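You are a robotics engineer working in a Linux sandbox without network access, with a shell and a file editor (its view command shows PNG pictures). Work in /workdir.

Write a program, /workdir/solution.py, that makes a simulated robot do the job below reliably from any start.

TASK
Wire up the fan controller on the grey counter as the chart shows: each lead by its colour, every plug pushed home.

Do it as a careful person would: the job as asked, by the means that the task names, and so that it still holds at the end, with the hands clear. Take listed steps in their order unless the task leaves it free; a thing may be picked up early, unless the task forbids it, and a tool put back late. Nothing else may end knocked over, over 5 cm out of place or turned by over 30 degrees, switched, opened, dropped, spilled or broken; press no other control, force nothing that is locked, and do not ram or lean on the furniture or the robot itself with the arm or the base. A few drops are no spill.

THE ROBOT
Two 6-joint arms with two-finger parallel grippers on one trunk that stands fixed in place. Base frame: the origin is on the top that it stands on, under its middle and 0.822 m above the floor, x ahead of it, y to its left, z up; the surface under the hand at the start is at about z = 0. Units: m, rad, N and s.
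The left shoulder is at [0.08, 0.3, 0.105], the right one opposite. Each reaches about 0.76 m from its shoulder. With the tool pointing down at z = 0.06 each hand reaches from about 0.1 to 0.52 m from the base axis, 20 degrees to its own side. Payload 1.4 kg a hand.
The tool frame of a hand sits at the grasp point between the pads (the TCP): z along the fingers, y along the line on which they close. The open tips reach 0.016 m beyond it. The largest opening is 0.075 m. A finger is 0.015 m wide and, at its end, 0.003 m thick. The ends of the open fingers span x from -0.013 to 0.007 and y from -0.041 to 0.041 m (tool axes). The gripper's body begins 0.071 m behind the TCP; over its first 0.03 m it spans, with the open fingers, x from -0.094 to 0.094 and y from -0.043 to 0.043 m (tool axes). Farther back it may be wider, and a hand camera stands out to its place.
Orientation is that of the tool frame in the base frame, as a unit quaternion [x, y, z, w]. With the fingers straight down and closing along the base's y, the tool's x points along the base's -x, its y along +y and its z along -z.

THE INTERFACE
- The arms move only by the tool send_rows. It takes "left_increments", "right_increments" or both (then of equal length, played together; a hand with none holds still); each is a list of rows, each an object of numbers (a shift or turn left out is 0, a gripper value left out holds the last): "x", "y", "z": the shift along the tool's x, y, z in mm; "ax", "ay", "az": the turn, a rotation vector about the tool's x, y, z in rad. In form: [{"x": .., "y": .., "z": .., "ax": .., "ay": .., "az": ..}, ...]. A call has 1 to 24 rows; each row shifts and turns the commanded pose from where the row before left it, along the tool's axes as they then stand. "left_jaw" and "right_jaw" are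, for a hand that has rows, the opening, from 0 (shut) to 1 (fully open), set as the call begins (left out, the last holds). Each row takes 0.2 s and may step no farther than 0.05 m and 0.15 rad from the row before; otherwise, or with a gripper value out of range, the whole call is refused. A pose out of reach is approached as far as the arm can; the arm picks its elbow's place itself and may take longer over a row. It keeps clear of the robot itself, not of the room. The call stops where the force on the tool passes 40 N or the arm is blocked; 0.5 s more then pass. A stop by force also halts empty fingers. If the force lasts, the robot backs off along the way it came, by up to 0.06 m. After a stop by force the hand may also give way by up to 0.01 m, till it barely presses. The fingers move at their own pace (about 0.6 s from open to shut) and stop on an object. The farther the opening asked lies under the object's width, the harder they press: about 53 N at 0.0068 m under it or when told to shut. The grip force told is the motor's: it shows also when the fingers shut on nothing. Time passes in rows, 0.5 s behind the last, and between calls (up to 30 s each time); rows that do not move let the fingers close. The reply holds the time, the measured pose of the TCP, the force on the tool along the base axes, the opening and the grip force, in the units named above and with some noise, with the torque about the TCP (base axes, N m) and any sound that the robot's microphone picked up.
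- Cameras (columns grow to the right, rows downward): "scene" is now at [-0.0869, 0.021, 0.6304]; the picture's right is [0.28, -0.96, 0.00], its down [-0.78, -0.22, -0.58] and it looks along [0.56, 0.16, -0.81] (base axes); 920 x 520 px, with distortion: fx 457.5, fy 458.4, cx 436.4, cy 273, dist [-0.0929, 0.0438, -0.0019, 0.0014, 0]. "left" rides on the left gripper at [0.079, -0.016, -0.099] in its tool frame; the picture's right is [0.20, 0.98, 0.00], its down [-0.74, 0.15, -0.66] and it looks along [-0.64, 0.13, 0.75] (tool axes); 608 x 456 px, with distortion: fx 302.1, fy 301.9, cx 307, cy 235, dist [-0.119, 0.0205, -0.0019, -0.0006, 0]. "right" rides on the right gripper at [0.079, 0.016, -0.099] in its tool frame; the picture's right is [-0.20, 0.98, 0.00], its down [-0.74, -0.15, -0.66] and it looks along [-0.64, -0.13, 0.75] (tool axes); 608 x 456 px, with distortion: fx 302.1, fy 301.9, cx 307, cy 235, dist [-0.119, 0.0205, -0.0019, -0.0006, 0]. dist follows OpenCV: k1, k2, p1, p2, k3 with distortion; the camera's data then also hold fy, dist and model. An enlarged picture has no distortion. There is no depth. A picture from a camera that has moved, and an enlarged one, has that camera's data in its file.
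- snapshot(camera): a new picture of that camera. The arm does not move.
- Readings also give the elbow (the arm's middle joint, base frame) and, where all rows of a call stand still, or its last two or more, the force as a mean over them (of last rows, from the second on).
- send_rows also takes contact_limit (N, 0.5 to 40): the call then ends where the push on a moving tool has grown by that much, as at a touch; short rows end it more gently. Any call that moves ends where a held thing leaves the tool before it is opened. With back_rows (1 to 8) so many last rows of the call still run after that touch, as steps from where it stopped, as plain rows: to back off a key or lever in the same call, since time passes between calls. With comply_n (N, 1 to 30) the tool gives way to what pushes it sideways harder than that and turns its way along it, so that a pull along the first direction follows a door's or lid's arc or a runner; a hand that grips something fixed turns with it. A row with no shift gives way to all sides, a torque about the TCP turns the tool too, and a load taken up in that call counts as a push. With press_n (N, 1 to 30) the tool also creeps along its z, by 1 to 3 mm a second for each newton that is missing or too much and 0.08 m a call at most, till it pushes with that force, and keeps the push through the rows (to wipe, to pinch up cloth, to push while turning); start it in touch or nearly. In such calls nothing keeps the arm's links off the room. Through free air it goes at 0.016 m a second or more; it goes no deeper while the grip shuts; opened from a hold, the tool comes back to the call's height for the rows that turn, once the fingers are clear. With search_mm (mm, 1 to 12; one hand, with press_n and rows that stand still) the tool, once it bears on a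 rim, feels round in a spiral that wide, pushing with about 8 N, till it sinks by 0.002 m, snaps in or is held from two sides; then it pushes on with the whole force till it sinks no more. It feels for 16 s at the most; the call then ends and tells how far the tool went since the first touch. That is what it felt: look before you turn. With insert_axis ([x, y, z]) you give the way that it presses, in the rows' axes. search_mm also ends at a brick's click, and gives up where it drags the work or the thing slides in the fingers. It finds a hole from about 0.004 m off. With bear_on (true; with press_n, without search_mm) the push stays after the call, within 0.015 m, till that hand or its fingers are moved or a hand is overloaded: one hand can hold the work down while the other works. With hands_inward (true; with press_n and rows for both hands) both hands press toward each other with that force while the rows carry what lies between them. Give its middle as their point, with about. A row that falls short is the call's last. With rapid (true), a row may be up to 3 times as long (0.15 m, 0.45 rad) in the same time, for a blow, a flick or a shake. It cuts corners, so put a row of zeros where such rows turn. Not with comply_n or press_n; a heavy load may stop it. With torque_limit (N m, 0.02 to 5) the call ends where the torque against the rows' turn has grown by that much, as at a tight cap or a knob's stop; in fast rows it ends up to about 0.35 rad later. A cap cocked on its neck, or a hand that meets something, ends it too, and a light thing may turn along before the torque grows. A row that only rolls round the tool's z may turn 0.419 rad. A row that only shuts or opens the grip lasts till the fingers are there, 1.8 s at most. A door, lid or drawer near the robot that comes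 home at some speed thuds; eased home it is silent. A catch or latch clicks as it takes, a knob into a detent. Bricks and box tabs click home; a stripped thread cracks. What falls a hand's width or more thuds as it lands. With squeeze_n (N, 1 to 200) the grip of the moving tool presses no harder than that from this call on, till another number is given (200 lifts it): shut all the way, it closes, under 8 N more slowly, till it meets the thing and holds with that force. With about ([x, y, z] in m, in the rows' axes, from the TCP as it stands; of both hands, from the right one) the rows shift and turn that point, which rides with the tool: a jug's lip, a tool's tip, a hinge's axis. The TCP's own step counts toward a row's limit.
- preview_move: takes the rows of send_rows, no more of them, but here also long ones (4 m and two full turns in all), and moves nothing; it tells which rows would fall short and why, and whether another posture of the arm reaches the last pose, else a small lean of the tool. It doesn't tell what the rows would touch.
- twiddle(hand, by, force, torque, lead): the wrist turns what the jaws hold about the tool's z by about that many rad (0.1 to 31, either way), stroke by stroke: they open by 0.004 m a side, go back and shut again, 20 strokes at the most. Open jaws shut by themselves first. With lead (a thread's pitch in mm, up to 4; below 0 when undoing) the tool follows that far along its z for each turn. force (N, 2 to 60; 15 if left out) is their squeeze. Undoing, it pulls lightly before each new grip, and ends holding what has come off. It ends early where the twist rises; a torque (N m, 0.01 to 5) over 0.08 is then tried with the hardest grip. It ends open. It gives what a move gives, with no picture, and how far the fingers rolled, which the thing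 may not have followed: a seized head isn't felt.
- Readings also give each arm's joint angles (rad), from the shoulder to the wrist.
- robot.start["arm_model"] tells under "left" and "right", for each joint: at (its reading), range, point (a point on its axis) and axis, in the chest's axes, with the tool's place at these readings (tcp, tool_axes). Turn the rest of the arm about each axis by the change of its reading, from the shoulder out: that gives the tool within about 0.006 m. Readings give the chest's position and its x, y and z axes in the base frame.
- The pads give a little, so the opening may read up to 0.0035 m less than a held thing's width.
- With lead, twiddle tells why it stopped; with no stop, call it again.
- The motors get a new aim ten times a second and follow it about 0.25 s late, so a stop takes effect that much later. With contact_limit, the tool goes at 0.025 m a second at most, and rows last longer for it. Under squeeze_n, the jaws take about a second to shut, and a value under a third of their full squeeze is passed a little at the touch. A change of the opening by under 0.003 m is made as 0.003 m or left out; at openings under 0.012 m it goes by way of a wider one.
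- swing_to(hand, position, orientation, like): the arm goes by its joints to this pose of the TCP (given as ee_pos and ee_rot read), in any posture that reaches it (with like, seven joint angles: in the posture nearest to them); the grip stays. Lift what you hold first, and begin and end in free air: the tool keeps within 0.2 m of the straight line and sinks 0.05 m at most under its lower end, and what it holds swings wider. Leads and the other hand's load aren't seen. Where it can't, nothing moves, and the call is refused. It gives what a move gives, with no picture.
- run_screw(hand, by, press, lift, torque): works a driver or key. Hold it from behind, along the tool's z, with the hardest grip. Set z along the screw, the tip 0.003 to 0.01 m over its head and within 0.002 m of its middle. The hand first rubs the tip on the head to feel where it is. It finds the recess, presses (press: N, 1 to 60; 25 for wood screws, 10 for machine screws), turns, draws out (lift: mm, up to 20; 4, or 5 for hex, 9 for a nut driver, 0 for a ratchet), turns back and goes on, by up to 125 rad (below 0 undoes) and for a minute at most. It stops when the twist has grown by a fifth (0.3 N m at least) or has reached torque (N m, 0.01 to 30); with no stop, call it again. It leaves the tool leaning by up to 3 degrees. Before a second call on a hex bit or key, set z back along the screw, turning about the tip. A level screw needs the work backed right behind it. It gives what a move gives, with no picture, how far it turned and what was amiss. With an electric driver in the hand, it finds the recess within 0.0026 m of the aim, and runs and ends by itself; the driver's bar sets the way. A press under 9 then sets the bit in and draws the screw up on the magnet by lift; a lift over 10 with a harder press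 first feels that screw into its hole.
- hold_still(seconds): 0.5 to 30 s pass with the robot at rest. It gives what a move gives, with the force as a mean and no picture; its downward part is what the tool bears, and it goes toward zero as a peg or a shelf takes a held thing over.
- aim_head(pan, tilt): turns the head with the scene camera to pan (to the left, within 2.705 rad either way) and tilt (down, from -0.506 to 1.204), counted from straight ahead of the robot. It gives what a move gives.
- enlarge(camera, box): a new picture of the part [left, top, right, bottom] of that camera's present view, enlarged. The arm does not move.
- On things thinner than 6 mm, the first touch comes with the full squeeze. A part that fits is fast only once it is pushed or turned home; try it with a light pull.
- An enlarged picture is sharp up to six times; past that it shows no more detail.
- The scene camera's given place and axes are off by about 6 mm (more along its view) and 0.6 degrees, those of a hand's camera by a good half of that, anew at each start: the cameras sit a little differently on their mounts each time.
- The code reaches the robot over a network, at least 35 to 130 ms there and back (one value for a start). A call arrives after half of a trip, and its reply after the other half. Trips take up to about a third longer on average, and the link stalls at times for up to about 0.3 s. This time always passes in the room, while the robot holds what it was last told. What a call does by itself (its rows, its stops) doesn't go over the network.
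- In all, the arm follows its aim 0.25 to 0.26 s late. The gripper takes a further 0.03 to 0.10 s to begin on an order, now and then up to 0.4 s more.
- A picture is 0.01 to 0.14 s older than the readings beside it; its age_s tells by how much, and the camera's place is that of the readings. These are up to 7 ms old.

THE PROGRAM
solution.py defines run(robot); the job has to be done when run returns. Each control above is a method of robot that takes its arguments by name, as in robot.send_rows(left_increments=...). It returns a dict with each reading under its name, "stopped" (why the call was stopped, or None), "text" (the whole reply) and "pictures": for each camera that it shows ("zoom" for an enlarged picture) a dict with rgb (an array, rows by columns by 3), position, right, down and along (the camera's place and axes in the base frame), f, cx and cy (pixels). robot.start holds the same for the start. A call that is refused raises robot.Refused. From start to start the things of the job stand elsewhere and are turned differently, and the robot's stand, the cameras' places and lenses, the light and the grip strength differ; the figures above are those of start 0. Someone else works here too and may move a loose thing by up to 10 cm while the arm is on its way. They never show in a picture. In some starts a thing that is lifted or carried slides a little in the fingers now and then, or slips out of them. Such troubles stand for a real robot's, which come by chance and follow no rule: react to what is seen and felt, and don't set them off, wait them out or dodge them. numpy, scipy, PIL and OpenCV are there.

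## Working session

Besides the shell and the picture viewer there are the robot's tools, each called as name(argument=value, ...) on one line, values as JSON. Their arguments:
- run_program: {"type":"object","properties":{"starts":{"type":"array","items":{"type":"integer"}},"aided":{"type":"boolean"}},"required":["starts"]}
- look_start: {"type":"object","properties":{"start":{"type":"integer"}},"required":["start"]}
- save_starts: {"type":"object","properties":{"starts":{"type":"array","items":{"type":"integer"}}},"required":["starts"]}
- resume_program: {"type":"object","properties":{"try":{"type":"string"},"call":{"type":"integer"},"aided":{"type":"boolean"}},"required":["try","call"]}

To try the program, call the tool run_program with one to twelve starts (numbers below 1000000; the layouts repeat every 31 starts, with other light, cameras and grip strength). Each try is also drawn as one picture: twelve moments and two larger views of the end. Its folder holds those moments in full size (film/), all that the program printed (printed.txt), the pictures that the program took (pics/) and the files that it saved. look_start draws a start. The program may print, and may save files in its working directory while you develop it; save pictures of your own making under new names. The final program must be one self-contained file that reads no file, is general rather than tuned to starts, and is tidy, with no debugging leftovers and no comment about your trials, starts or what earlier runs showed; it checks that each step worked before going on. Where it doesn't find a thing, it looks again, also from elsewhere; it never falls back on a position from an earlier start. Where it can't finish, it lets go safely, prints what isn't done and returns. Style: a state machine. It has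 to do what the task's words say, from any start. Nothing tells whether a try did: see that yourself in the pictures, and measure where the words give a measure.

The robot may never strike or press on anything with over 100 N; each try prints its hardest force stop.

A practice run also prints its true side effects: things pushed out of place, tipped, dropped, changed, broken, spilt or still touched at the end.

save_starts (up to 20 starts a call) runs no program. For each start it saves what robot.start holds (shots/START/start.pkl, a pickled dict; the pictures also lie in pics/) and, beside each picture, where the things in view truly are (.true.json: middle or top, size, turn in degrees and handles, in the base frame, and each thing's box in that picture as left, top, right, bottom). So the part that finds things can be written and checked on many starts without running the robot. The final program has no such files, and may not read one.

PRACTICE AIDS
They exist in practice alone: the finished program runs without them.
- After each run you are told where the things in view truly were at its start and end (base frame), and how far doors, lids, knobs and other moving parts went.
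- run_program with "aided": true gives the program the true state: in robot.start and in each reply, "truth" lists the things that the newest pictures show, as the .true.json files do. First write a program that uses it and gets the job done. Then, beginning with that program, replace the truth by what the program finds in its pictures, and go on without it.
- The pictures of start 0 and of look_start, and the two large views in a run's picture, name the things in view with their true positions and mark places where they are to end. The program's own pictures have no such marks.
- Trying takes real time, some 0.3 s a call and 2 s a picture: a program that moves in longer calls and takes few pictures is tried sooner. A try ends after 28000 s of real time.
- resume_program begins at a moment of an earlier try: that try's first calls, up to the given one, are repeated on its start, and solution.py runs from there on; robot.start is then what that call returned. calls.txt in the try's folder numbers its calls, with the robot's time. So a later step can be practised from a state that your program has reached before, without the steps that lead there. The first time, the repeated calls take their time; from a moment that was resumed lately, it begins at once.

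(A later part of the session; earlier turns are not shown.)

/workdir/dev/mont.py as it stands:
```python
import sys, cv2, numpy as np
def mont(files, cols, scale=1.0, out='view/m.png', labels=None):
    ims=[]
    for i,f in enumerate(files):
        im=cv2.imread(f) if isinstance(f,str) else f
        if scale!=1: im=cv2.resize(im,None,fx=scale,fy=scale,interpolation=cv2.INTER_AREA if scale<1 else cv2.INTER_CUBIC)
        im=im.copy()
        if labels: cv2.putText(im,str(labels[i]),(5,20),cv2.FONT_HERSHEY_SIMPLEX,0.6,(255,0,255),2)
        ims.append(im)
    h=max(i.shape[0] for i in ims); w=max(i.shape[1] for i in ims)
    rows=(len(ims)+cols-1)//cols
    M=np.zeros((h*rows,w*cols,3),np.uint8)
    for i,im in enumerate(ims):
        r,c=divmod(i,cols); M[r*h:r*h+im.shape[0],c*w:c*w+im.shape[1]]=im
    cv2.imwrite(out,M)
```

View /workdir/view/m0.png

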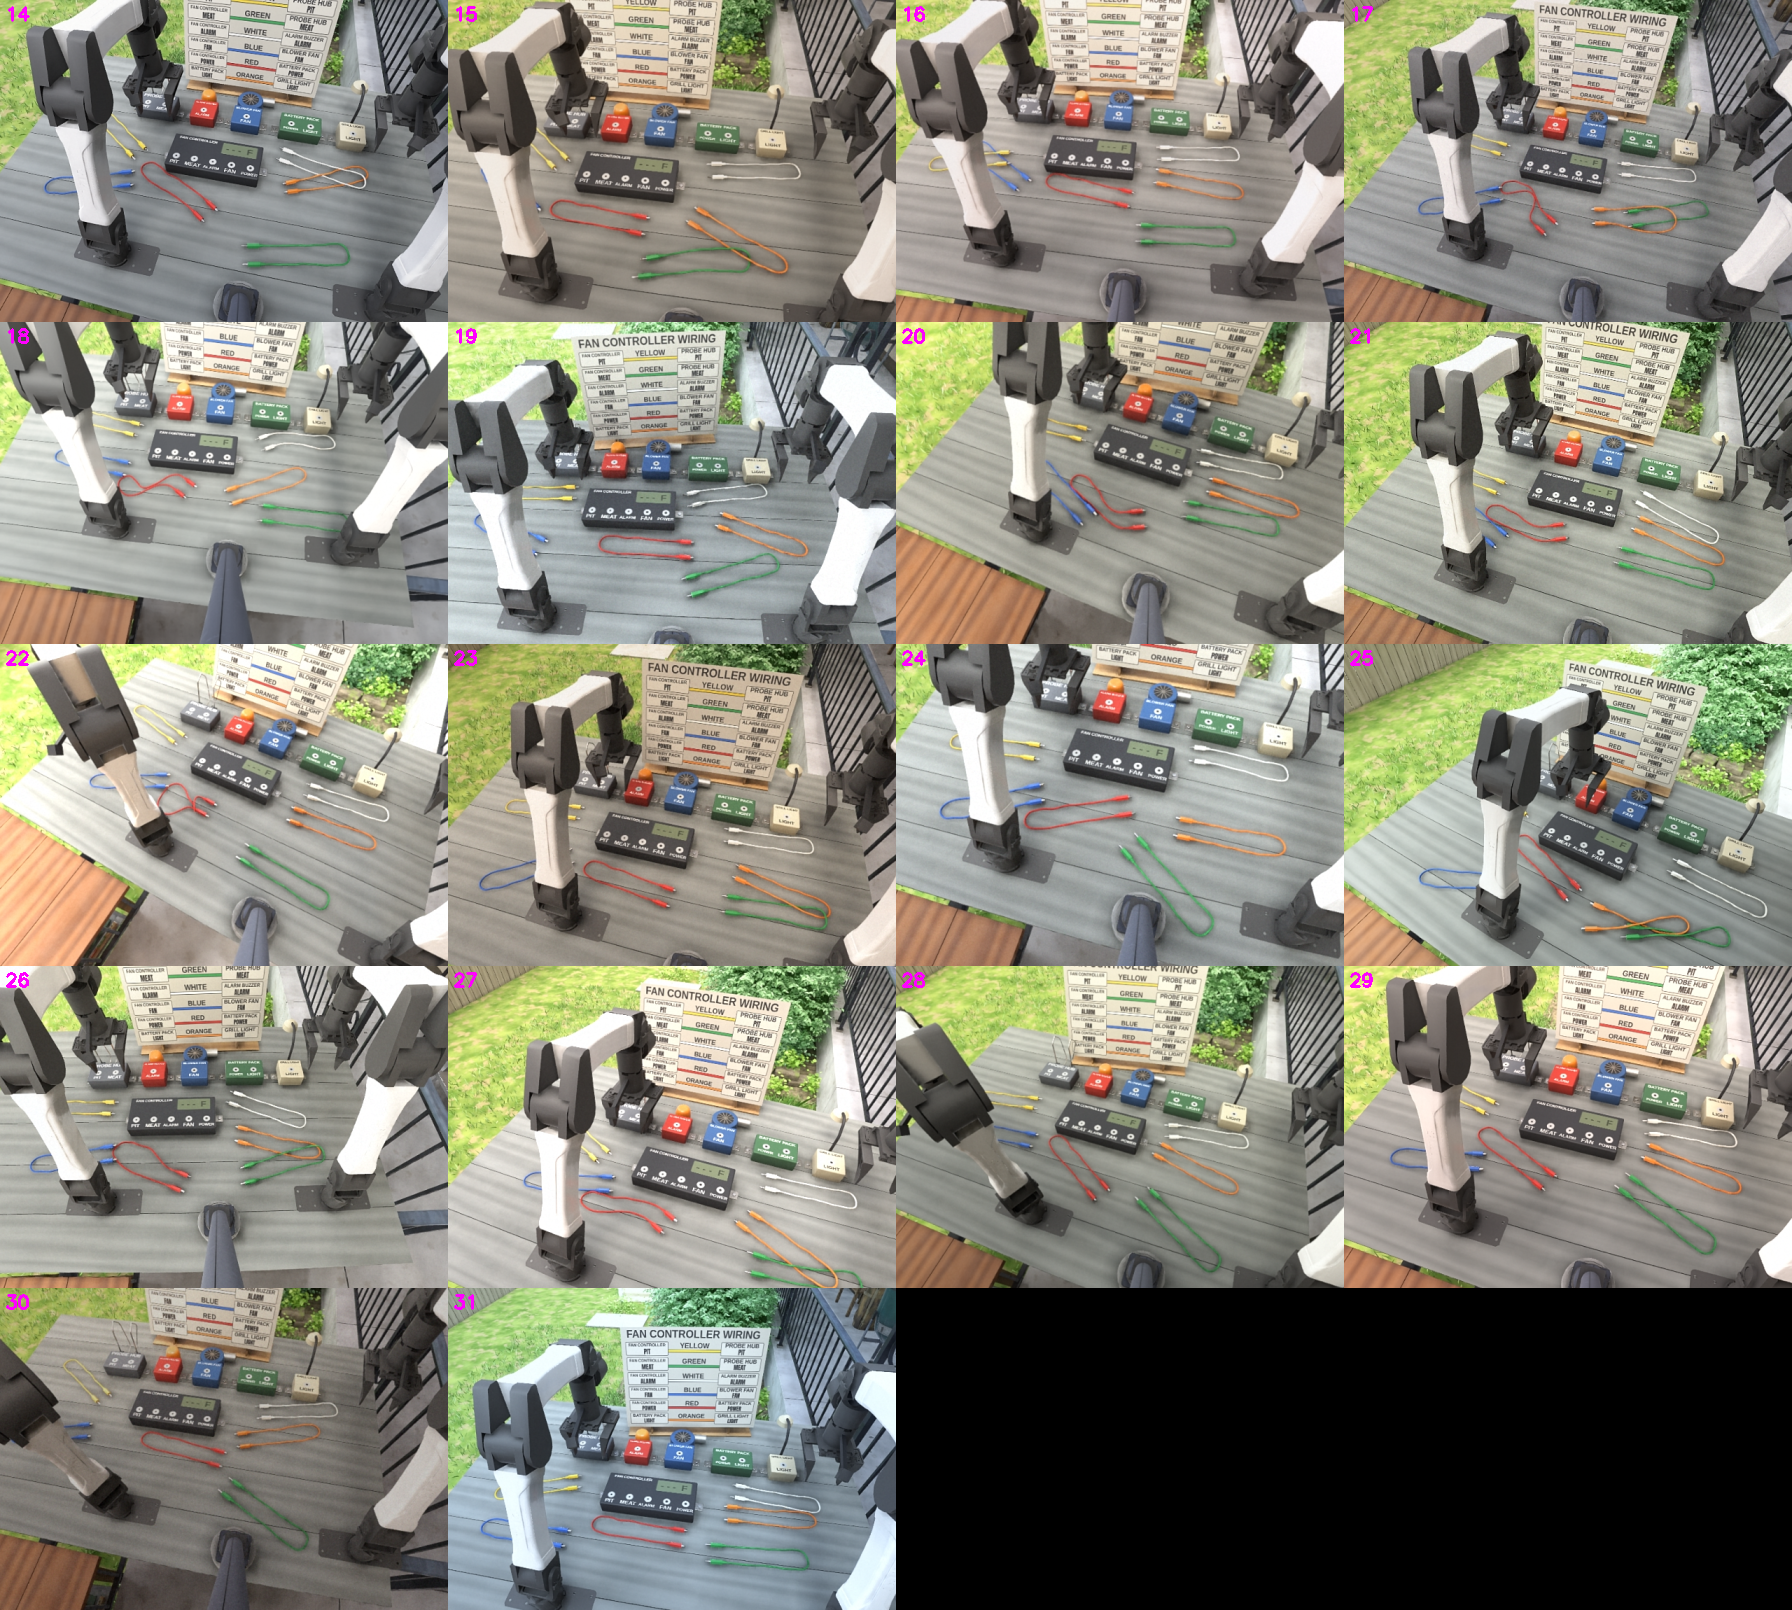

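```bash
cd /workdir; cat > solution.py <<'EOF'
import time, os, sys, numpy as np
def run(robot):
    print(os.getcwd(), sys.version, os.path.exists('/workdir/dev/mont.py'), os.cpu_count())
    print([m for m in dir(robot) if not m.startswith('_')])
    def T(name, **k):
        t=time.time(); r=getattr(robot,name)(**k); print('---',name,round(time.time()-t,2),list(r.get('pictures',{}).keys())); return r
    r=T('enlarge',camera='left',box=[340,70,460,170]); print(r['text']); print({k:(v if k!='rgb' else v.shape) for k,v in r['pictures']['zoom'].items()})
    r=T('enlarge',camera='right',box=[490,50,608,150])
    r=T('enlarge',camera='scene',box=[350,200,540,320])
    r=T('enlarge',camera='scene',box=[400,130,720,270])
    r=T('enlarge',camera='scene',box=[690,100,920,290])
    r=T('enlarge',camera='scene',box=[290,50,450,200])
    r=T('send_rows',left_increments=[{'z':-10}]*5,left_jaw=0.16); print(r['text']); print(r.keys())
    r=T('snapshot',camera='left'); print(r['text'])
    r=T('preview_move',left_increments=[{'ay':1.0}]); print(r['text'])
    r=T('aim_head',pan=0.2,tilt=0.9); print(r['text'])
    r=T('hold_still',seconds=5); print(r['text'])
    r=T('send_rows',left_increments=[{'ax':-0.1}]*10); print(r['text'])
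    r=T('snapshot',camera='scene')
    r=T('snapshot',camera='right')
EOF
```

```text
(no output)
```

run_program(starts=[0], aided=true)

```text
start 0: the program ran to its end; ended at 10 s after 14 calls; force stops 0; side effects: none; picture: runs/004_start0/film.png
truly, at the start (base frame, m): yellow lead middle [0.345, 0.491, 0.002]; yellow plug middle [0.366, 0.359, 0.006], turned -162.0 degrees; yellow plug middle [0.408, 0.373, 0.006], turned 18.0 degrees; green lead middle [0.235, -0.189, 0.002]; green plug middle [0.204, -0.059, 0.006], turned -176.0 degrees; green plug middle [0.248, -0.056, 0.006], turned 4.0 degrees; white lead middle [0.417, -0.247, 0.002]; white plug middle [0.403, -0.115, 0.006], turned 176.0 degrees; white plug middle [0.447, -0.118, 0.006], turned -4.0 degrees; blue lead middle [0.207, 0.465, 0.002]; blue plug middle [0.186, 0.335, 0.006], turned -180.0 degrees; blue plug middle [0.23, 0.336, 0.006], turned -180.0 degrees; red lead middle [0.262, 0.169, 0.002]; red plug middle [0.234, 0.041, 0.006], turned 178.0 degrees; red plug middle [0.278, 0.039, 0.006], turned 143.0 degrees; orange lead middle [0.355, -0.226, 0.002]
truly, at the end (base frame, m): yellow lead middle [0.345, 0.491, 0.002]; yellow plug middle [0.366, 0.359, 0.006], turned -162.0 degrees; yellow plug middle [0.408, 0.373, 0.006], turned 18.0 degrees; green lead middle [0.235, -0.189, 0.002]; green plug middle [0.204, -0.059, 0.006], turned -176.0 degrees; green plug middle [0.248, -0.056, 0.006], turned 4.0 degrees; white lead middle [0.417, -0.247, 0.002]; white plug middle [0.403, -0.115, 0.006], turned 176.0 degrees; white plug middle [0.447, -0.118, 0.006], turned -4.0 degrees; blue lead middle [0.207, 0.465, 0.002]; blue plug middle [0.186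, 0.335, 0.006], turned -180.0 degrees; blue plug middle [0.23, 0.336, 0.006], turned -180.0 degrees; red lead middle [0.262, 0.169, 0.002]; red plug middle [0.234, 0.041, 0.006], turned 178.0 degrees; red plug middle [0.278, 0.039, 0.006], turned 143.0 degrees; orange lead middle [0.355, -0.226, 0.002]
 -0.01]
left_gripper_width: 0.012
left_grip_force: 0.0
left_joint angles: [0.003, 0.442, 0.0, 1.159, 1.524, 1.56, 0.01]
left_elbow: [0.1929, 0.3, 0.3441]
right_ee_pos: [0.3991, -0.2969, 0.1306]
right_ee_rot: [0.005, 1.0, 0.004, 0.003]
right_wrist_force: [0.3, 0.3, -0.6]
right_wrist_torque: [0.04, -0.02, 0.02]
right_gripper_width: 0.075
right_grip_force: 0.0
right_joint angles: [0.003, 0.433, 0.0, 1.274, 1.429, 1.564, 0.014]
right_elbow: [0.191, -0.299, 0.3449]
chest position: [-0.0002, -0.0, 0.105]
chest axes: [[1.0, 0.0, 0.0], [0.0, 1.0, 0.0], [0.0, 0.0, 1.0]]
head pan, tilt: [0.202, 0.901]
--- hold_still 1.08 []
time: 8.3
left_ee_pos: [0.3996, 0.2962, 0.1551]
left_ee_rot: [-0.004, 1.0, -0.005, 0.008]
left_wrist_force: [-1.6, -0.5, -0.3]
left_mean force: [-1.44, -0.11, -0.72]
left_wrist_torque: [0.0, -0.01, 0.01]
left_gripper_width: 0.012
left_grip_force: 0.0
left_joint angles: [0.003, 0.443, 0.0, 1.157, 1.525, 1.56, 0.01]
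left_elbow: [0.193, 0.2991, 0.3441]
right_ee_pos: [0.3991, -0.297, 0.1306]
right_ee_rot: [0.005, 1.0, 0.004, 0.003]
right_wrist_force: [0.2, 0.7, -1.0]
right_mean force: [-0.07, -0.06, 0.04]
right_wrist_torque: [0.02, 0.06, 0.02]
right_gripper_width: 0.075
right_grip_force: 0.0
right_joint angles: [0.003, 0.433, 0.0, 1.274, 1.429, 1.564, 0.014]
right_elbow: [0.191, -0.299, 0.3449]
chest position: [-0.0002, -0.0, 0.105]
chest axes: [[1.0, 0.0, 0.0], [0.0, 1.0, 0.0], [0.0, 0.0, 1.0]]
head pan, tilt: [0.202, 0.901]
--- send_rows 0.55 []
time: 9.5
left_ee_pos: [0.3984, 0.2943, 0.154]
left_ee_rot: [0.003, 0.994, 0.109, 0.01]
left_wrist_force: [1.2, -0.2, 0.7]
left_wrist_torque: [-0.05, 0.05, -0.04]
left_gripper_width: 0.012
left_grip_force: 0.1
left_joint angles: [0.11, 0.447, 0.0, 1.173, 1.525, 1.789, 0.106]
left_elbow: [0.193, 0.285, 0.3431]
left hand out of reach, approached as far as the arm can: row 3 (row 3: joint 4 at its end (1 is at the shoulder); short by 0.002 m and 0.052 rad)
right_ee_pos: [0.3991, -0.297, 0.1306]
right_ee_rot: [0.005, 1.0, 0.004, 0.003]
right_wrist_force: [0.7, 0.5, -0.6]
right_wrist_torque: [0.04, -0.01, -0.01]
right_gripper_width: 0.075
right_grip_force: 0.1
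right_joint angles: [0.003, 0.433, 0.0, 1.274, 1.429, 1.564, 0.014]
right_elbow: [0.191, -0.299, 0.3449]
left joints allow a turn about the tool's z of: [2.269, -1.92]
chest position: [-0.0002, -0.0, 0.105]
chest axes: [[1.0, 0.0, 0.0], [0.0, 1.0, 0.0], [0.0, 0.0, 1.0]]
head pan, tilt: [0.202, 0.901]
--- snapshot 0.72 ['scene']
--- snapshot 0.46 ['right']
```

```bash
cd /workdir/runs/004_start0; ls . pics; grep -v -E "^(left|right|chest|head|time)" printed.txt | cut -c1-600; grep -E "left_ee_pos|^time" printed.txt; cat calls.txt | cut -c1-150; cd /workdir; python3 - <<'EOF'
import sys,glob; sys.path.insert(0,'dev')
from mont import *
fs=sorted(glob.glob('runs/004_start0/pics/*zoom.png'))
print([cv2.imread(f).shape for f in fs])
mont(fs,2,0.9,'view/m0.png')
EOF
```

```text
.:
calls.txt
film
film.png
pics
printed.txt
solution.py

pics:
000_left.json
000_left.png
000_right.json
000_right.png
000_scene.json
000_scene.png
001_zoom.json
001_zoom.png
002_zoom.json
002_zoom.png
003_zoom.json
003_zoom.png
004_zoom.json
004_zoom.png
005_zoom.json
005_zoom.png
006_zoom.json
006_zoom.png
008_left.json
008_left.png
014_scene.json
014_scene.png
015_right.json
015_right.png
/workdir/runs/004_start0 3.13.15 (main, Aug  5 2026, 12:25:43) [GCC 15.3.0] True 2
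['Refused', 'start']
--- enlarge 0.37 ['zoom']
4.09 times; it has an f, cx and cy of its own
{'position': array([0.3212, 0.2815, 0.2289]), 'right': array([-0.2111,  0.9774, -0.0123]), 'down': array([0.7321, 0.1665, 0.6606]), 'along': array([ 0.6477,  0.1305, -0.7507]), 'f': 1236.8, 'cx': -99.4, 'cy': 721.9, 'age_s': 0.034, 'rgb': (454, 608, 3)}
--- enlarge 0.32 ['zoom']
--- enlarge 0.56 ['zoom']
--- enlarge 0.55 ['zoom']
--- enlarge 0.54 ['zoom']
--- enlarge 0.79 ['zoom']
--- send_rows 0.32 []
dict_keys(['stopped', 'text', 'time', 'left_ee_pos', 'left_ee_rot', 'left_wrist_force', 'left_wrist_torque', 'left_gripper_width', 'left_grip_force', 'left_joint angles', 'left_elbow', 'left hand out of reach, approached as far as the arm can', 'right_ee_pos', 'right_ee_rot', 'right_wrist_force', 'right_wrist_torque', 'right_gripper_width', 'right_grip_force', 'right_joint angles', 'right_elbow', "left joints allow a turn about the tool's z of", 'chest position', 'chest axes', 'head pan, tilt', 'truth', 'pictures'])
--- snapshot 0.38 ['left']
taken
--- preview_move 0.08 []
--- aim_head 0.25 []
--- hold_still 1.08 []
--- send_rows 0.55 []
--- snapshot 0.72 ['scene']
--- snapshot 0.46 ['right']
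time: 1.6
left_ee_pos: [0.4006, 0.2966, 0.1548]
dict_keys(['stopped', 'text', 'time', 'left_ee_pos', 'left_ee_rot', 'left_wrist_force', 'left_wrist_torque', 'left_gripper_width', 'left_grip_force', 'left_joint angles', 'left_elbow', 'left hand out of reach, approached as far as the arm can', 'right_ee_pos', 'right_ee_rot', 'right_wrist_force', 'right_wrist_torque', 'right_gripper_width', 'right_grip_force', 'right_joint angles', 'right_elbow', "left joints allow a turn about the tool's z of", 'chest position', 'chest axes', 'head pan, tilt', 'truth', 'pictures'])
time: 2.8
left_ee_pos: [0.3995, 0.2965, 0.1549]
time: 8.3
left_ee_pos: [0.3996, 0.2962, 0.1551]
time: 9.5
left_ee_pos: [0.3984, 0.2943, 0.154]
1 0.1 s enlarge
2 0.1 s enlarge
3 0.2 s enlarge
4 0.2 s enlarge
5 0.3 s enlarge
6 0.4 s enlarge
7 1.6 s send_rows
8 1.6 s snapshot
9 1.7 s preview_move
10 2.8 s aim_head
11 8.3 s hold_still
12 9.5 s send_rows
13 9.5 s snapshot
14 9.6 s snapshot
[(454, 608, 3), (454, 608, 3), (518, 920, 3), (518, 920, 3), (518, 920, 3), (518, 920, 3)]
```

View /workdir/view/m0.png

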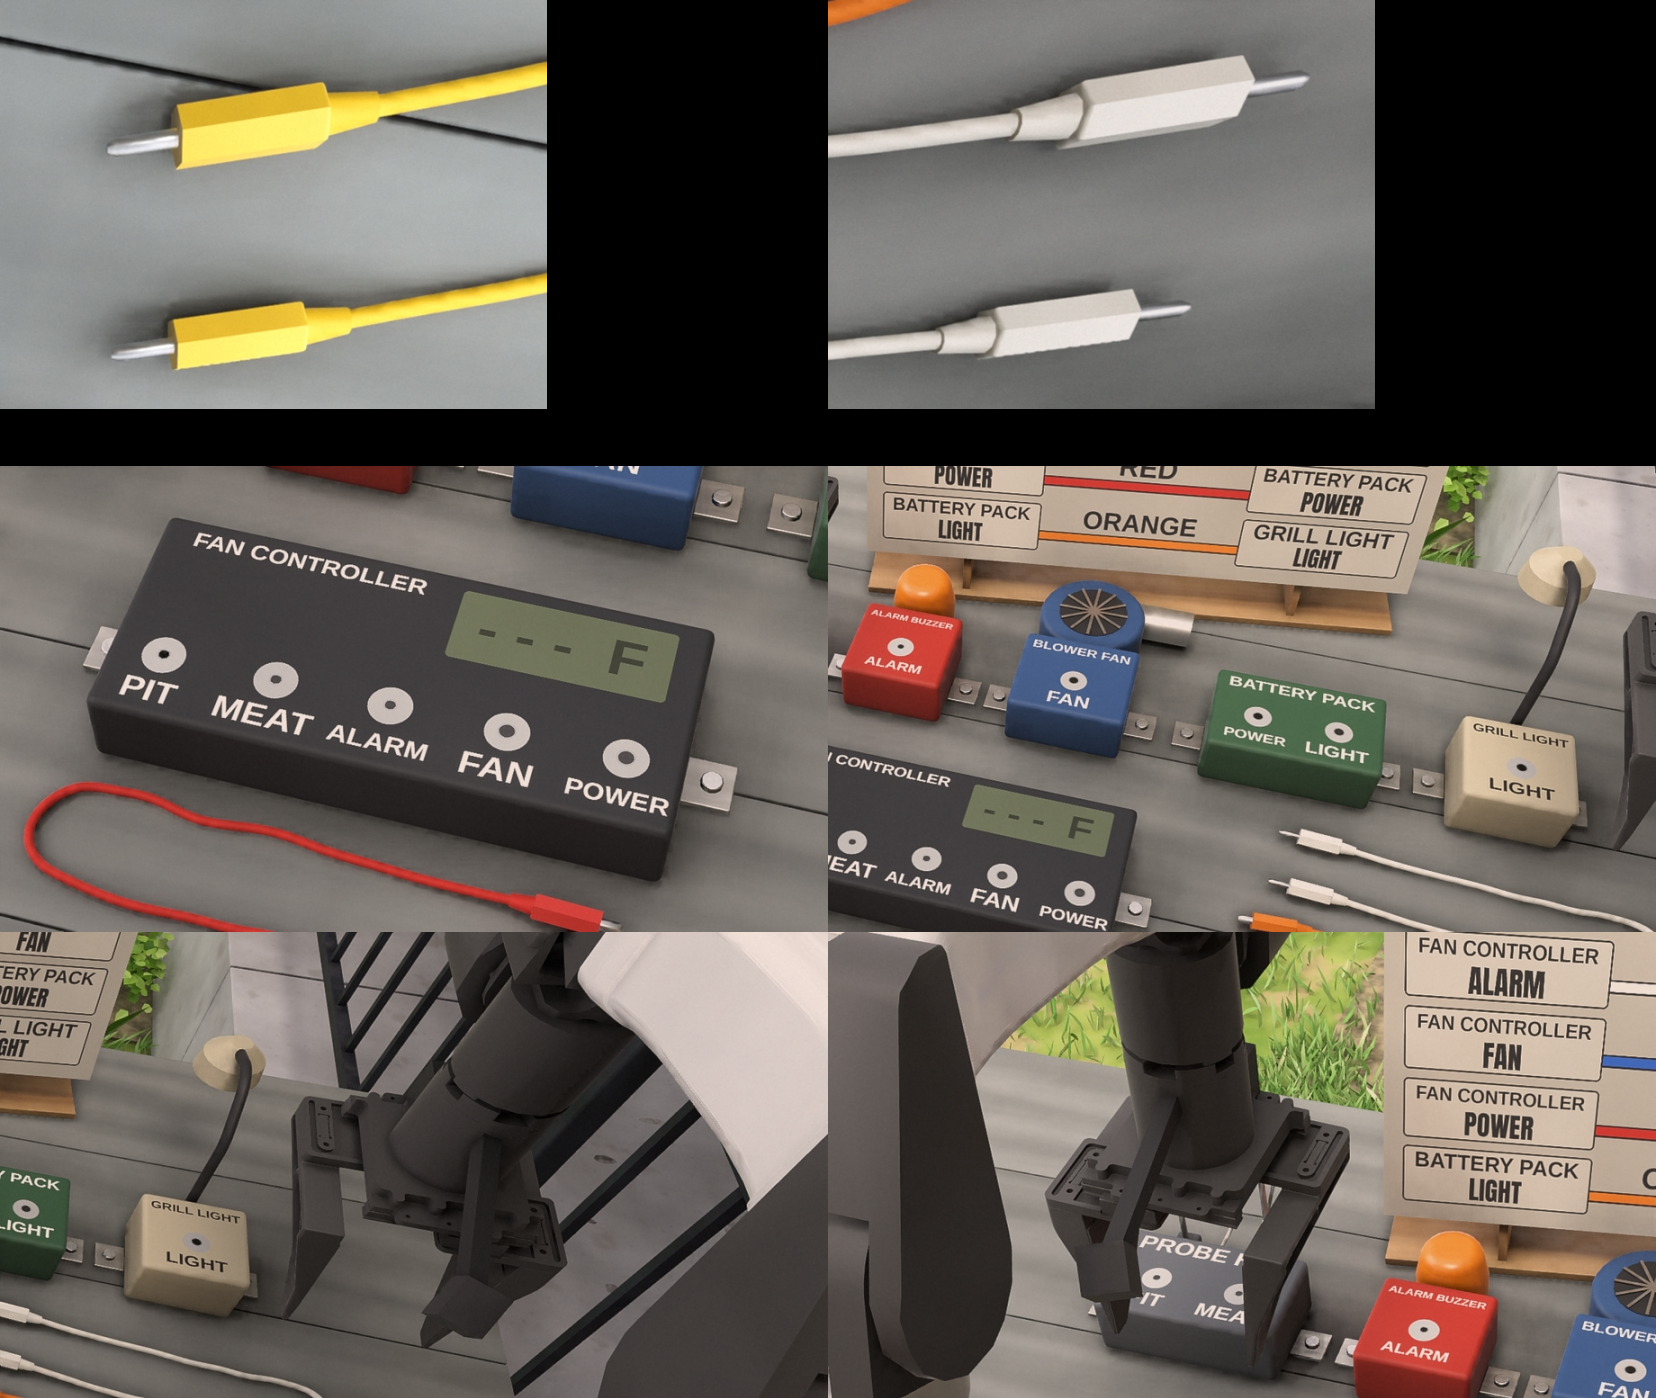

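```bash
cd /workdir; python3 - <<'EOF'
import sys,glob,pickle,json; sys.path.insert(0,'dev')
from mont import *
mont(['runs/004_start0/pics/008_left.png','runs/004_start0/pics/015_right.png'],2,1.3,'view/m0.png')
from scipy.spatial.transform import Rotation as Rot
np.set_printoptions(precision=4,suppress=True,linewidth=150)
for s in [0,1,2,3,4,31]:
    d=pickle.load(open(f'shots/{s}/start.pkl','rb'))
    P=d['pictures'] if 'pictures' in d else d
    for h in ['left','right']:
        R=Rot.from_quat(d[h+'_ee_rot']).as_matrix(); p=np.array(d[h+'_ee_pos']); c=P[h]
        print(s,h,R.T@(c['position']-p),R.T@c['right'],R.T@c['along'],c['f'],c['cx'],c['cy'],c['dist'][:2], c['rgb'].shape)
    c=P['scene']; print('   ',c['position'],c['f'],c['cx'],c['cy'],d['head pan, tilt'])
print(d['arm_model']['left'])
EOF
```

```text
0 left [ 0.0777 -0.0153 -0.0995] [0.2034 0.9791 0.0006] [-0.6425  0.1331  0.7546] 302.1 307.0 235.0 [-0.119   0.0205] (456, 608, 3)
0 right [ 0.0791  0.0168 -0.1006] [-0.2013  0.9795  0.0015] [-0.643  -0.1334  0.7542] 302.1 307.0 235.0 [-0.119   0.0205] (456, 608, 3)
    [-0.0869  0.021   0.6304] 457.5 436.4 273.0 [0.279, 0.951]
1 left [ 0.0794 -0.018  -0.0993] [0.2033 0.9791 0.0012] [-0.6449  0.133   0.7526] 302.1 307.0 235.0 [-0.119   0.0205] (456, 608, 3)
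1 right [ 0.0775  0.0158 -0.0991] [-0.2029  0.9792  0.0003] [-0.6437 -0.1336  0.7536] 302.1 307.0 235.0 [-0.119   0.0205] (456, 608, 3)
    [-0.0911  0.0298  0.6295] 431.8 436.4 273.0 [0.408, 0.965]
2 left [ 0.0783 -0.0151 -0.0993] [0.2033 0.9791 0.0018] [-0.6427  0.1321  0.7546] 302.1 307.0 235.0 [-0.119   0.0205] (456, 608, 3)
2 right [ 0.079   0.0166 -0.1008] [-0.2033  0.9791  0.0007] [-0.6418 -0.1339  0.755 ] 302.1 307.0 235.0 [-0.119   0.0205] (456, 608, 3)
    [-0.0851  0.0133  0.6306] 458.6 436.4 273.0 [0.176, 0.949]
3 left [ 0.0786 -0.0147 -0.0994] [0.2052 0.9788 0.0023] [-0.6441  0.1334  0.7532] 302.1 307.0 235.0 [-0.119   0.0205] (456, 608, 3)
3 right [ 0.0788  0.0167 -0.1008] [-0.2018  0.9794  0.0001] [-0.6442 -0.1327  0.7533] 302.1 307.0 235.0 [-0.119   0.0205] (456, 608, 3)
    [-0.0907  0.0273  0.6289] 351.1 436.4 273.0 [0.375, 0.974]
4 left [ 0.0781 -0.0172 -0.0998] [0.2031 0.9792 0.0005] [-0.6408  0.1325  0.7562] 302.1 307.0 235.0 [-0.119   0.0205] (456, 608, 3)
4 right [ 0.0789  0.0162 -0.1003] [-0.2034  0.9792 -0.0006] [-0.6416 -0.1329  0.7555] 302.1 307.0 235.0 [-0.119   0.0205] (456, 608, 3)
    [-0.0874  0.0224  0.6304] 403.9 436.4 273.0 [0.3, 0.951]
31 left [ 0.0782 -0.0177 -0.0995] [ 0.202   0.9794 -0.0005] [-0.6433  0.1332  0.7539] 302.1 307.0 235.0 [-0.119   0.0205] (456, 608, 3)
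31 right [ 0.0787  0.0163 -0.1009] [-0.2028  0.9792 -0.0005] [-0.6423 -0.1327  0.7549] 302.1 307.0 235.0 [-0.119   0.0205] (456, 608, 3)
    [-0.0801  0.0126  0.637 ] 401.7 436.4 273.0 [0.157, 0.869]
{'at': [0.00384, 0.43284, 0.0, 1.27601, 1.42541, 1.56015, 0.01117], 'range': [[-2.58309, 3.01942], [-1.53589, 2.05949], [0.0, 0.0], [0.03491, 3.05433], [-1.53589, 1.53589], [0.03491, 3.10669], [-2.05949, 2.05949]], 'point': [[0.06, 0.3, -0.0409], [0.08, 0.2999, 0.0], [0.08, 0.2999, 0.0], [0.1907, 0.2995, 0.2397], [0.4417, 0.2985, 0.2654], [0.4817, 0.2983, 0.1917], [0.4425, 0.2981, 0.1561]], 'axis': [[0.0, 0.0, -1.0], [0.0039, 1.0, 0.0], [0.0, 0.0, 0.0], [0.0039, 1.0, 0.0], [0.0039, 1.0, 0.0], [1.0, -0.0039, 0.0074], [-0.0073, 0.0107, 0.9999]], 'slides': [False, False, False, False, False, False, False], 'tcp': [0.3994, 0.2964, 0.0248], 'tool_axes': [[-0.9999, -0.0073, -0.0073], [-0.0073, 0.9999, -0.0108], [0.0073, -0.0107, -0.9999]]}
```

View /workdir/view/m0.png

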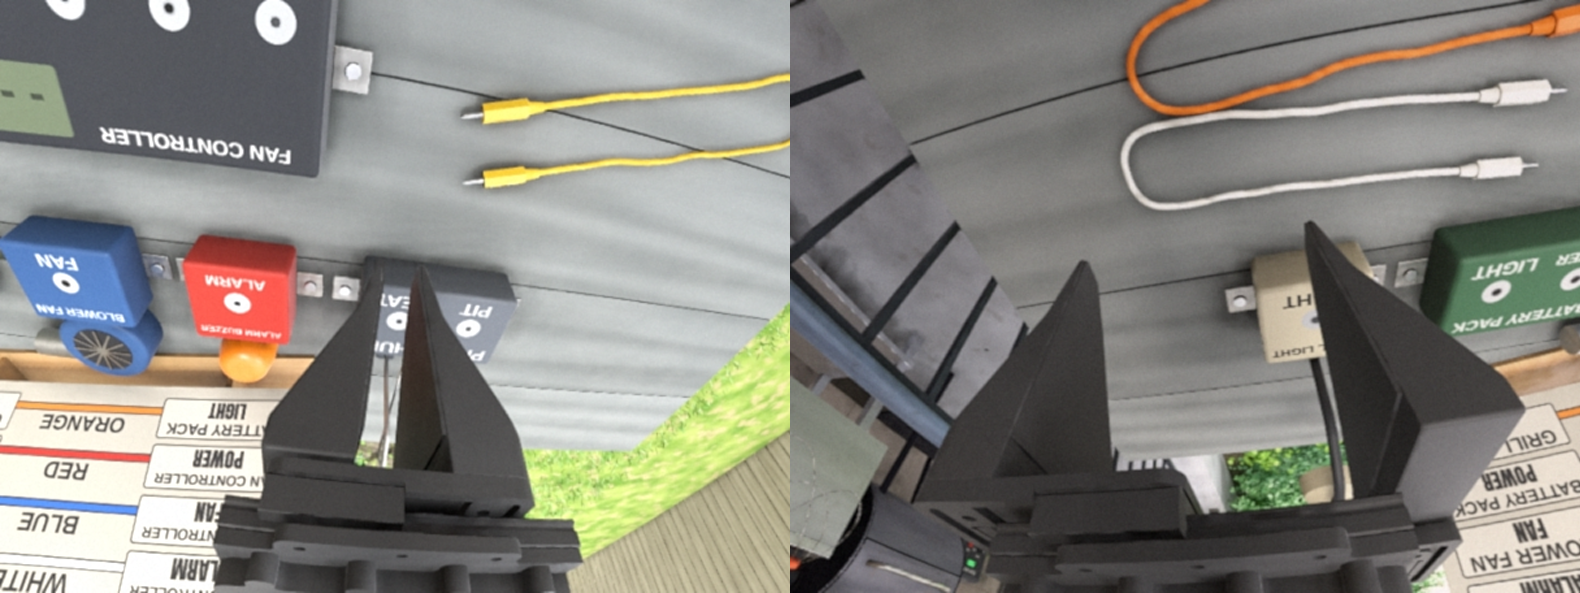

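```bash
cd /workdir; cat > dev/kin.py <<'EOF'
import numpy as np
from scipy.spatial.transform import Rotation as Rot
L1,L2,OFF2,L3,L4,TX=0.264,0.2522,0.2403,0.074,0.167,0.044
LO=np.array([-2.58,-1.535,0.035,-1.535,-1.535,-2.059]); HI=np.array([2.58,2.059,3.054,1.535,1.535,2.059])
def rx(a): c,s=np.cos(a),np.sin(a); return np.array([[1,0,0],[0,c,-s],[0,s,c]])
def ry(a): c,s=np.cos(a),np.sin(a); return np.array([[c,0,s],[0,1,0],[-s,0,c]])
def rz(a): c,s=np.cos(a),np.sin(a); return np.array([[c,-s,0],[s,c,0],[0,0,1]])
SIDE={'left':1,'right':-1}
def canon(h,j):
    s=SIDE[h]; return np.array([-s*j[0],j[1],j[3],j[4],-s*(j[5]-np.pi/2),-s*j[6]])
def raw(h,q):
    s=SIDE[h]; return [-s*q[0],q[1],0,q[2],q[3],-s*q[4]+np.pi/2,-s*q[5]]
def fk(h,q,all=False):
    R=rz(q[0]); p0=np.array([0.06,0.3*SIDE[h],0.105])+R@[0.02,0,0]
    p1=p0+R@ry(q[1])@[0,0,L1]
    p2=p1+R@ry(q[1]+q[2]-OFF2)@[0,0,L2]
    R=R@ry(q[1]+q[2]+q[3]); p3=p2+R@[0,0,L3]
    R=R@rx(q[4])@rz(q[5])
    p=p3+R@[TX,0,L4]
    return (p,R,[p0,p1,p2,p3]) if all else (p,R)
def ik(h,p,R):
    w=p-R@[TX,0,L4]-[0.06,0.3*SIDE[h],0.105]
    q0=np.arctan2(w[1],w[0]); M=rz(-q0)@R
    q4=np.arcsin(np.clip(-M[1,2],-1,1)); P=np.arctan2(M[0,2],M[2,2])%(2*np.pi); q5=np.arctan2(M[1,0],M[1,1])
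    r=np.hypot(w[0],w[1])-0.02-L3*np.sin(P); z=w[2]-L3*np.cos(P)
    c=(r*r+z*z-L1*L1-L2*L2)/(2*L1*L2)
    if abs(c)>1: return None
    e=np.arccos(c); q1=np.arctan2(r,z)-np.arctan2(L2*np.sin(e),L1+L2*c)
    return np.array([q0,q1,e+OFF2,P-q1-e-OFF2,q4,q5])
def margin(q):
    return -9 if q is None else min((q-LO).min(),(HI-q).min(),q[2]-OFF2-0.3)
def tool(yaw,tilt):
    """tool x heads along yaw; tilt>0 turns z toward that heading (camera on top)"""
    return rz(yaw)@ry(-tilt)@rx(np.pi)
EOF
python3 - <<'EOF'
import sys,pickle; sys.path.insert(0,'dev')
from kin import *
np.set_printoptions(precision=4,suppress=True,linewidth=150)
for s in [0,1,4,22]:
    d=pickle.load(open(f'shots/{s}/start.pkl','rb'))
    for h in ['left','right']:
        q=canon(h,d[h+'_joint angles']); p,R=fk(h,q)
        R0=Rot.from_quat(d[h+'_ee_rot']).as_matrix()
        print(s,h,p-d[h+'_ee_pos'],Rot.from_matrix(R0.T@R).as_rotvec(), ik(h,np.array(d[h+'_ee_pos']),R0)-q)
p,R=fk('left',canon('left',[0.11, 0.447, 0.0, 1.173, 1.525, 1.789, 0.106])); print(p,Rot.from_matrix(R).as_quat())
print(tool(0,0.5))
# feasibility of picks: rows radius, columns heading relative to the radial
for tilt in [0,20,35,45,55]:
    print('tilt',tilt)
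    for r in [0.12,0.16,0.2,0.25,0.3,0.35,0.4,0.45,0.5,0.55,0.6]:
        print('%.2f'%r,''.join('#' if margin(ik('left',np.array([0.06+r,0.3,0.012]),tool(np.radians(a),np.radians(tilt))))>0.05 else '.' for a in range(0,181,5)))
EOF
```

```text
0 left [ 0.0001  0.0003 -0.0011] [0.0008 0.0015 0.001 ] [-0.0011 -0.0016 -0.0022  0.0023 -0.0009 -0.0022]
0 right [ 0.0003 -0.0002 -0.0006] [ 0.0011 -0.0015  0.001 ] [ 0.0002  0.0006 -0.0029  0.0038 -0.0012 -0.0008]
1 left [-0.0002  0.0004 -0.0008] [ 0.0008 -0.0005 -0.001 ] [-0.0015  0.0015 -0.0054  0.0044 -0.0008 -0.0005]
1 right [ 0.0002 -0.0002 -0.0005] [ 0.0011 -0.0005  0.001 ] [ 0.0002 -0.0002 -0.0017  0.0024 -0.0011 -0.0008]
4 left [-0.0005 -0.0001 -0.0007] [ 0.0013  0.0028 -0.001 ] [-0.0002 -0.0012 -0.0021  0.0008  0.0017  0.0008]
4 right [-0.0002  0.0002 -0.0009] [-0.0008  0.0015 -0.001 ] [-0.0002 -0.0001 -0.0039  0.0025  0.0008  0.0008]
22 left [-0.0005  0.0003 -0.0007] [-0.0009  0.0016 -0.001 ] [-0.0011 -0.0003 -0.0029  0.0031  0.0018 -0.0001]
22 right [-0.0001 -0.0005 -0.0011] [-0.0008  0.0015  0.003 ] [ 0.0021 -0.0004 -0.0042  0.0031  0.0009 -0.0009]
[0.3986 0.2944 0.1531] [0.0022 0.9941 0.1084 0.0101]
[[ 0.8776 -0.      0.4794]
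 [ 0.     -1.     -0.    ]
 [ 0.4794  0.     -0.8776]]
tilt 0
0.12 ..........###########################
0.16 ...........##########################
0.20 ...........##########################
0.25 ............#########################
0.30 ............#########################
0.35 ............#########################
0.40 ............#########################
0.45 ............#########################
0.50 .............#######.................
0.55 .....................................
0.60 .....................................
tilt 20
0.12 ....#################################
0.16 .......##############################
0.20 ........#############################
0.25 ..........###########################
0.30 ..........###########################
0.35 ...........########################..
0.40 ...........###############...........
0.45 ...........###########...............
0.50 ............######...................
0.55 ............##.......................
0.60 .....................................
tilt 35
0.12 ....#################################
0.16 .....################################
0.20 .......##############################
0.25 ........#############################
0.30 .........###################.........
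0.35 ..........###############............
0.40 ...........###########...............
0.45 ...........#########.................
0.50 ...........#######...................
0.55 ............###......................
0.60 .....................................
tilt 45
0.12 .....################################
0.16 .......##############################
0.20 .......##############################
0.25 ........####################.........
0.30 .........################............
0.35 ..........############...............
0.40 ...........##########................
0.45 ...........########..................
0.50 ............#####....................
0.55 ............###......................
0.60 ............#........................
tilt 55
0.12 ....#################################
0.16 .......##########################....
0.20 .......####################..........
0.25 ........################.............
0.30 .........#############...............
0.35 ..........###########................
0.40 ...........########..................
0.45 ...........#######...................
0.50 ............#####....................
0.55 ............###......................
0.60 ............#........................
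```

```bash
cd /workdir; sed -i 's/0.074,0.167,0.044/0.074,0.166,0.044/' dev/kin.py; cat > dev/mot.py <<'EOF'
import numpy as np
from kin import *
np.set_printoptions(precision=4,suppress=True,linewidth=170)
class Arm:
    def __init__(s,robot,h):
        s.r=robot; s.h=h; s.read(robot.start); s.cp,s.cR=s.p.copy(),s.R.copy()
    def read(s,rep):
        h=s.h; s.rep=rep; s.p=np.array(rep[h+'_ee_pos']); s.q=canon(h,rep[h+'_joint angles'])
        s.R=Rot.from_quat(rep[h+'_ee_rot']).as_matrix(); s.F=np.array(rep[h+'_wrist_force']); s.w=rep[h+'_gripper_width']
    def rows(s,poses):
        out=[]; p,R=s.cp,s.cR
        for p2,R2 in poses:
            d=R.T@(p2-p)*1000; a=Rot.from_matrix(R.T@R2).as_rotvec()
            out.append(dict(x=d[0],y=d[1],z=d[2],ax=a[0],ay=a[1],az=a[2])); p,R=p2,R2
        return [{k:float(v) for k,v in r.items()} for r in out]
    def play(s,poses,jaw=None,**k):
        for i in range(0,len(poses),24):
            ch=poses[i:i+24]; a={s.h+'_increments':s.rows(ch)}
            if jaw is not None: a[s.h+'_jaw']=jaw
            rep=s.r.send_rows(**a,**k); s.read(rep); s.cp,s.cR=ch[-1]
            extra=[l for l in rep['text'].split('\n') if not l.startswith(('left_','right_','chest','head','time','left joints','right joints'))]
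            if extra or rep['stopped']: print('   !',rep['stopped'],extra)
            if rep['stopped']: s.cp,s.cR=s.p.copy(),s.R.copy(); break
        return rep
    def line(s,p,R=None,step=0.03,hold=0,**k):
        p=np.array(p,float); R=s.cR if R is None else R
        a=Rot.from_matrix(s.cR.T@R).as_rotvec(); n=int(max(1,np.ceil(np.linalg.norm(p-s.cp)/step),np.ceil(np.linalg.norm(a)/0.12)))
        return s.play([(s.cp+(p-s.cp)*t,s.cR@Rot.from_rotvec(a*t).as_matrix()) for t in np.arange(1,n+1)/n]+[(p,R)]*hold,**k)
    def joint(s,p,R,**k):
        q0=ik(s.h,s.cp,s.cR); q1=ik(s.h,np.array(p,float),R)
        assert margin(q1)>0,q1
        for n in range(1,100):
            P=[fk(s.h,q0+(q1-q0)*t) for t in np.arange(n+1)/n]
            if all(np.linalg.norm(a[0]-b[0])<0.04 and np.linalg.norm(Rot.from_matrix(a[1].T@b[1]).as_rotvec())<0.14 for a,b in zip(P,P[1:])): break
        return s.play(P[1:],**k)
    def show(s,t=''):
        print(t,'t',s.rep['time'],'p',s.p,'err mm',np.round((s.p-s.cp)*1000,1),'deg',np.round(np.degrees(Rot.from_matrix(s.R@s.cR.T).as_rotvec()),1),'F',s.F,'w',s.w)
def zoom(robot,cam,box): return robot.enlarge(camera=cam,box=[int(b) for b in box])['pictures']['zoom']
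def proj(c,P):
    d=np.asarray(P,float)-c['position']; z=d@c['along']; x=d@c['right']/z; y=d@c['down']/z
    if 'dist' in c:
        k1,k2,p1,p2,_=c['dist']; r=x*x+y*y; g=1+k1*r+k2*r*r
        x,y=x*g+2*p1*x*y+p2*(r+2*x*x),y*g+p1*(r+2*y*y)+2*p2*x*y
    return np.stack([c['cx']+c['f']*x,c['cy']+c.get('fy',c['f'])*y],-1)
EOF
cat > solution.py <<'EOF'
import sys; sys.path.insert(0,'/workdir/dev')
from mot import *
def run(robot):
    L=Arm(robot,'left'); R=Arm(robot,'right')
    for i in range(3): L.line(L.cp,hold=2); L.show('zero')
    for i in range(10): L.line(L.cp+[0,0.0005,0]); L.show('y')
    for i in range(10): L.line(L.cp+[0,0,-0.001]); L.show('z')
    for i in range(10): L.line(L.cp+[-0.001,0,0]); L.show('x')
    s=robot.snapshot(camera='scene')['pictures']['scene']
    P=np.array([0.25,-0.02,0.25]); v=P-s['position']; v/=np.linalg.norm(v)
    z=np.cross([0,0,1],v); z/=np.linalg.norm(z)
    for sg in [1,-1]:
        y=sg*v; Rm=np.stack([np.cross(y,z),y,z],1); print(ik('right',P,Rm))
        if margin(ik('right',P,Rm))>0: break
    R.joint(P,Rm,jaw=0.16); R.show('side')
    s=robot.snapshot(camera='scene')['pictures']['scene']
    u=proj(s,P+Rm@[0,0,-0.08]); zoom(robot,'scene',[u[0]-170,u[1]-100,u[0]+170,u[1]+100])
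    print(R.p,R.R)
    R.line(P,jaw=1,hold=3)
    zoom(robot,'scene',[u[0]-170,u[1]-100,u[0]+170,u[1]+100])
    R.joint([0.25,-0.1,0.15],tool(np.pi/2,0.6),jaw=0.16); R.show()
    robot.snapshot(camera='scene')
EOF
```

```text
(no output)
```

run_program(starts=[0])

```text
start 0: the program ran to its end; ended at 36 s after 41 calls; force stops 0; side effects: none; picture: runs/005_start0/film.png
truly, at the start (base frame, m): yellow lead middle [0.345, 0.491, 0.002]; yellow plug middle [0.366, 0.359, 0.006], turned -162.0 degrees; yellow plug middle [0.408, 0.373, 0.006], turned 18.0 degrees; green lead middle [0.235, -0.189, 0.002]; green plug middle [0.204, -0.059, 0.006], turned -176.0 degrees; green plug middle [0.248, -0.056, 0.006], turned 4.0 degrees; white lead middle [0.417, -0.247, 0.002]; white plug middle [0.403, -0.115, 0.006], turned 176.0 degrees; white plug middle [0.447, -0.118, 0.006], turned -4.0 degrees; blue lead middle [0.207, 0.465, 0.002]; blue plug middle [0.186, 0.335, 0.006], turned -180.0 degrees; blue plug middle [0.23, 0.336, 0.006], turned -180.0 degrees; red lead middle [0.262, 0.169, 0.002]; red plug middle [0.234, 0.041, 0.006], turned 178.0 degrees; red plug middle [0.278, 0.039, 0.006], turned 143.0 degrees; orange lead middle [0.355, -0.226, 0.002]
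truly, at the end (base frame, m): yellow lead middle [0.345, 0.491, 0.002]; yellow plug middle [0.366, 0.359, 0.006], turned -162.0 degrees; yellow plug middle [0.408, 0.373, 0.006], turned 18.0 degrees; green lead middle [0.235, -0.189, 0.002]; green plug middle [0.204, -0.059, 0.006], turned -176.0 degrees; green plug middle [0.248, -0.056, 0.006], turned 4.0 degrees; white lead middle [0.417, -0.247, 0.002]; white plug middle [0.403, -0.115, 0.006], turned 176.0 degrees; white plug middle [0.447, -0.118, 0.006], turned -4.0 degrees; blue lead middle [0.207, 0.465, 0.002]; blue plug middle [0.186, 0.335, 0.006], turned -180.0 degrees; blue plug middle [0.23, 0.336, 0.006], turned -180.0 degrees; red lead middle [0.262, 0.169, 0.002]; red plug middle [0.234, 0.041, 0.006], turned 178.0 degrees; red plug middle [0.278, 0.039, 0.006], turned 143.0 degrees; orange lead middle [0.355, -0.226, 0.002]
[0.3989 0.3008 0.1291] err mm [-0.7 -0.6  0.2] deg [-0.   0.2  0.3] F [ 1.2 -0.5 -0.3] w 0.075
z t 12.8 p [0.3988 0.3006 0.1288] err mm [-0.8 -0.8  0.9] deg [-0.   0.2  0.2] F [1.8 0.  0.7] w 0.075
z t 13.6 p [0.3982 0.301  0.1278] err mm [-1.4 -0.4  0.9] deg [-0.   0.3  0.3] F [ 1.6  0.  -0.1] w 0.075
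z t 14.4 p [0.3987 0.3007 0.127 ] err mm [-0.9 -0.7  1.1] deg [-0.   0.3  0.2] F [0.  0.8 0.1] w 0.075
z t 15.2 p [0.3979 0.3006 0.125 ] err mm [-1.7 -0.8  0.1] deg [-0.   0.6  0.2] F [ 1.  -0.6  0.8] w 0.075
z t 16.0 p [0.3987 0.3008 0.1245] err mm [-0.9 -0.6  0.6] deg [-0.   0.3  0.2] F [0.5 0.2 0.2] w 0.075
z t 16.7 p [0.3987 0.3007 0.1233] err mm [-0.9 -0.7  0.4] deg [-0.   0.3  0.2] F [0.2 0.  0.1] w 0.075
z t 17.5 p [0.3984 0.3006 0.1217] err mm [-1.2 -0.8 -0.2] deg [-0.   0.5  0.2] F [ 0.8 -0.4  1.3] w 0.075
z t 18.2 p [0.3984 0.3005 0.1206] err mm [-1.2 -0.9 -0.3] deg [-0.   0.5  0.2] F [ 0.7 -0.7  0.6] w 0.075
z t 19.0 p [0.3982 0.3003 0.1194] err mm [-1.4 -1.1 -0.5] deg [-0.   0.6  0.2] F [1.4 0.2 0.6] w 0.075
x t 19.8 p [0.3982 0.301  0.1194] err mm [-0.4 -0.4 -0.5] deg [-0.   0.5  0.2] F [2.3 0.  0.8] w 0.075
x t 20.5 p [0.3971 0.3006 0.1184] err mm [-0.5 -0.8 -1.5] deg [-0.   0.7  0.2] F [2.1 0.3 0. ] w 0.075
x t 21.3 p [0.3953 0.3012 0.1187] err mm [-1.3 -0.2 -1.2] deg [-0.   0.6  0.2] F [2.2 1.4 0.9] w 0.075
x t 22.1 p [0.3946 0.3007 0.119 ] err mm [-1.  -0.7 -0.9] deg [-0.   0.6  0.2] F [2.4 0.5 0.3] w 0.075
x t 22.8 p [0.3932 0.3009 0.1193] err mm [-1.4 -0.5 -0.6] deg [-0.   0.6  0.2] F [ 2.9 -1.1 -0.1] w 0.075
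x t 23.6 p [0.3932 0.3009 0.1192] err mm [-0.4 -0.5 -0.7] deg [-0.   0.6  0.2] F [ 1.2 -0.2  1. ] w 0.075
x t 24.4 p [0.3918 0.3007 0.1192] err mm [-0.8 -0.7 -0.7] deg [-0.   0.6  0.2] F [ 2.  -0.3  0.1] w 0.075
x t 25.1 p [0.3905 0.301  0.1194] err mm [-1.1 -0.4 -0.5] deg [-0.   0.6  0.2] F [ 2.1 -0.4  0.3] w 0.075
x t 25.9 p [0.3896 0.3005 0.1195] err mm [-1.  -0.9 -0.4] deg [-0.   0.6  0.2] F [1.2 0.  0. ] w 0.075
x t 26.6 p [0.3896 0.3005 0.1195] err mm [ 0.  -0.9 -0.4] deg [-0.   0.6  0.2] F [2.5 0.2 0.8] w 0.075
[ 0.7147 -0.5589  2.8131 -0.6833 -0.735  -2.2993]
[ 0.5023 -0.4128  2.495  -0.5114 -0.9474  0.8423]
side t 30.1 p [ 0.2537 -0.0195  0.2443] err mm [ 3.7  0.5 -5.7] deg [-1.4  0.6 -1.1] F [0.7 0.4 0.6] w 0.0116
[ 0.2537 -0.0195  0.2443] [[-0.7464 -0.6507  0.1394]
 [ 0.0878  0.1114  0.9899]
 [-0.6597  0.7511 -0.026 ]]
 t 36.2 p [ 0.2515 -0.0973  0.1521] err mm [1.5 2.7 2.1] deg [ 1.  -1.5  1.1] F [-1.3  0.1 -0.9] w 0.0118
```

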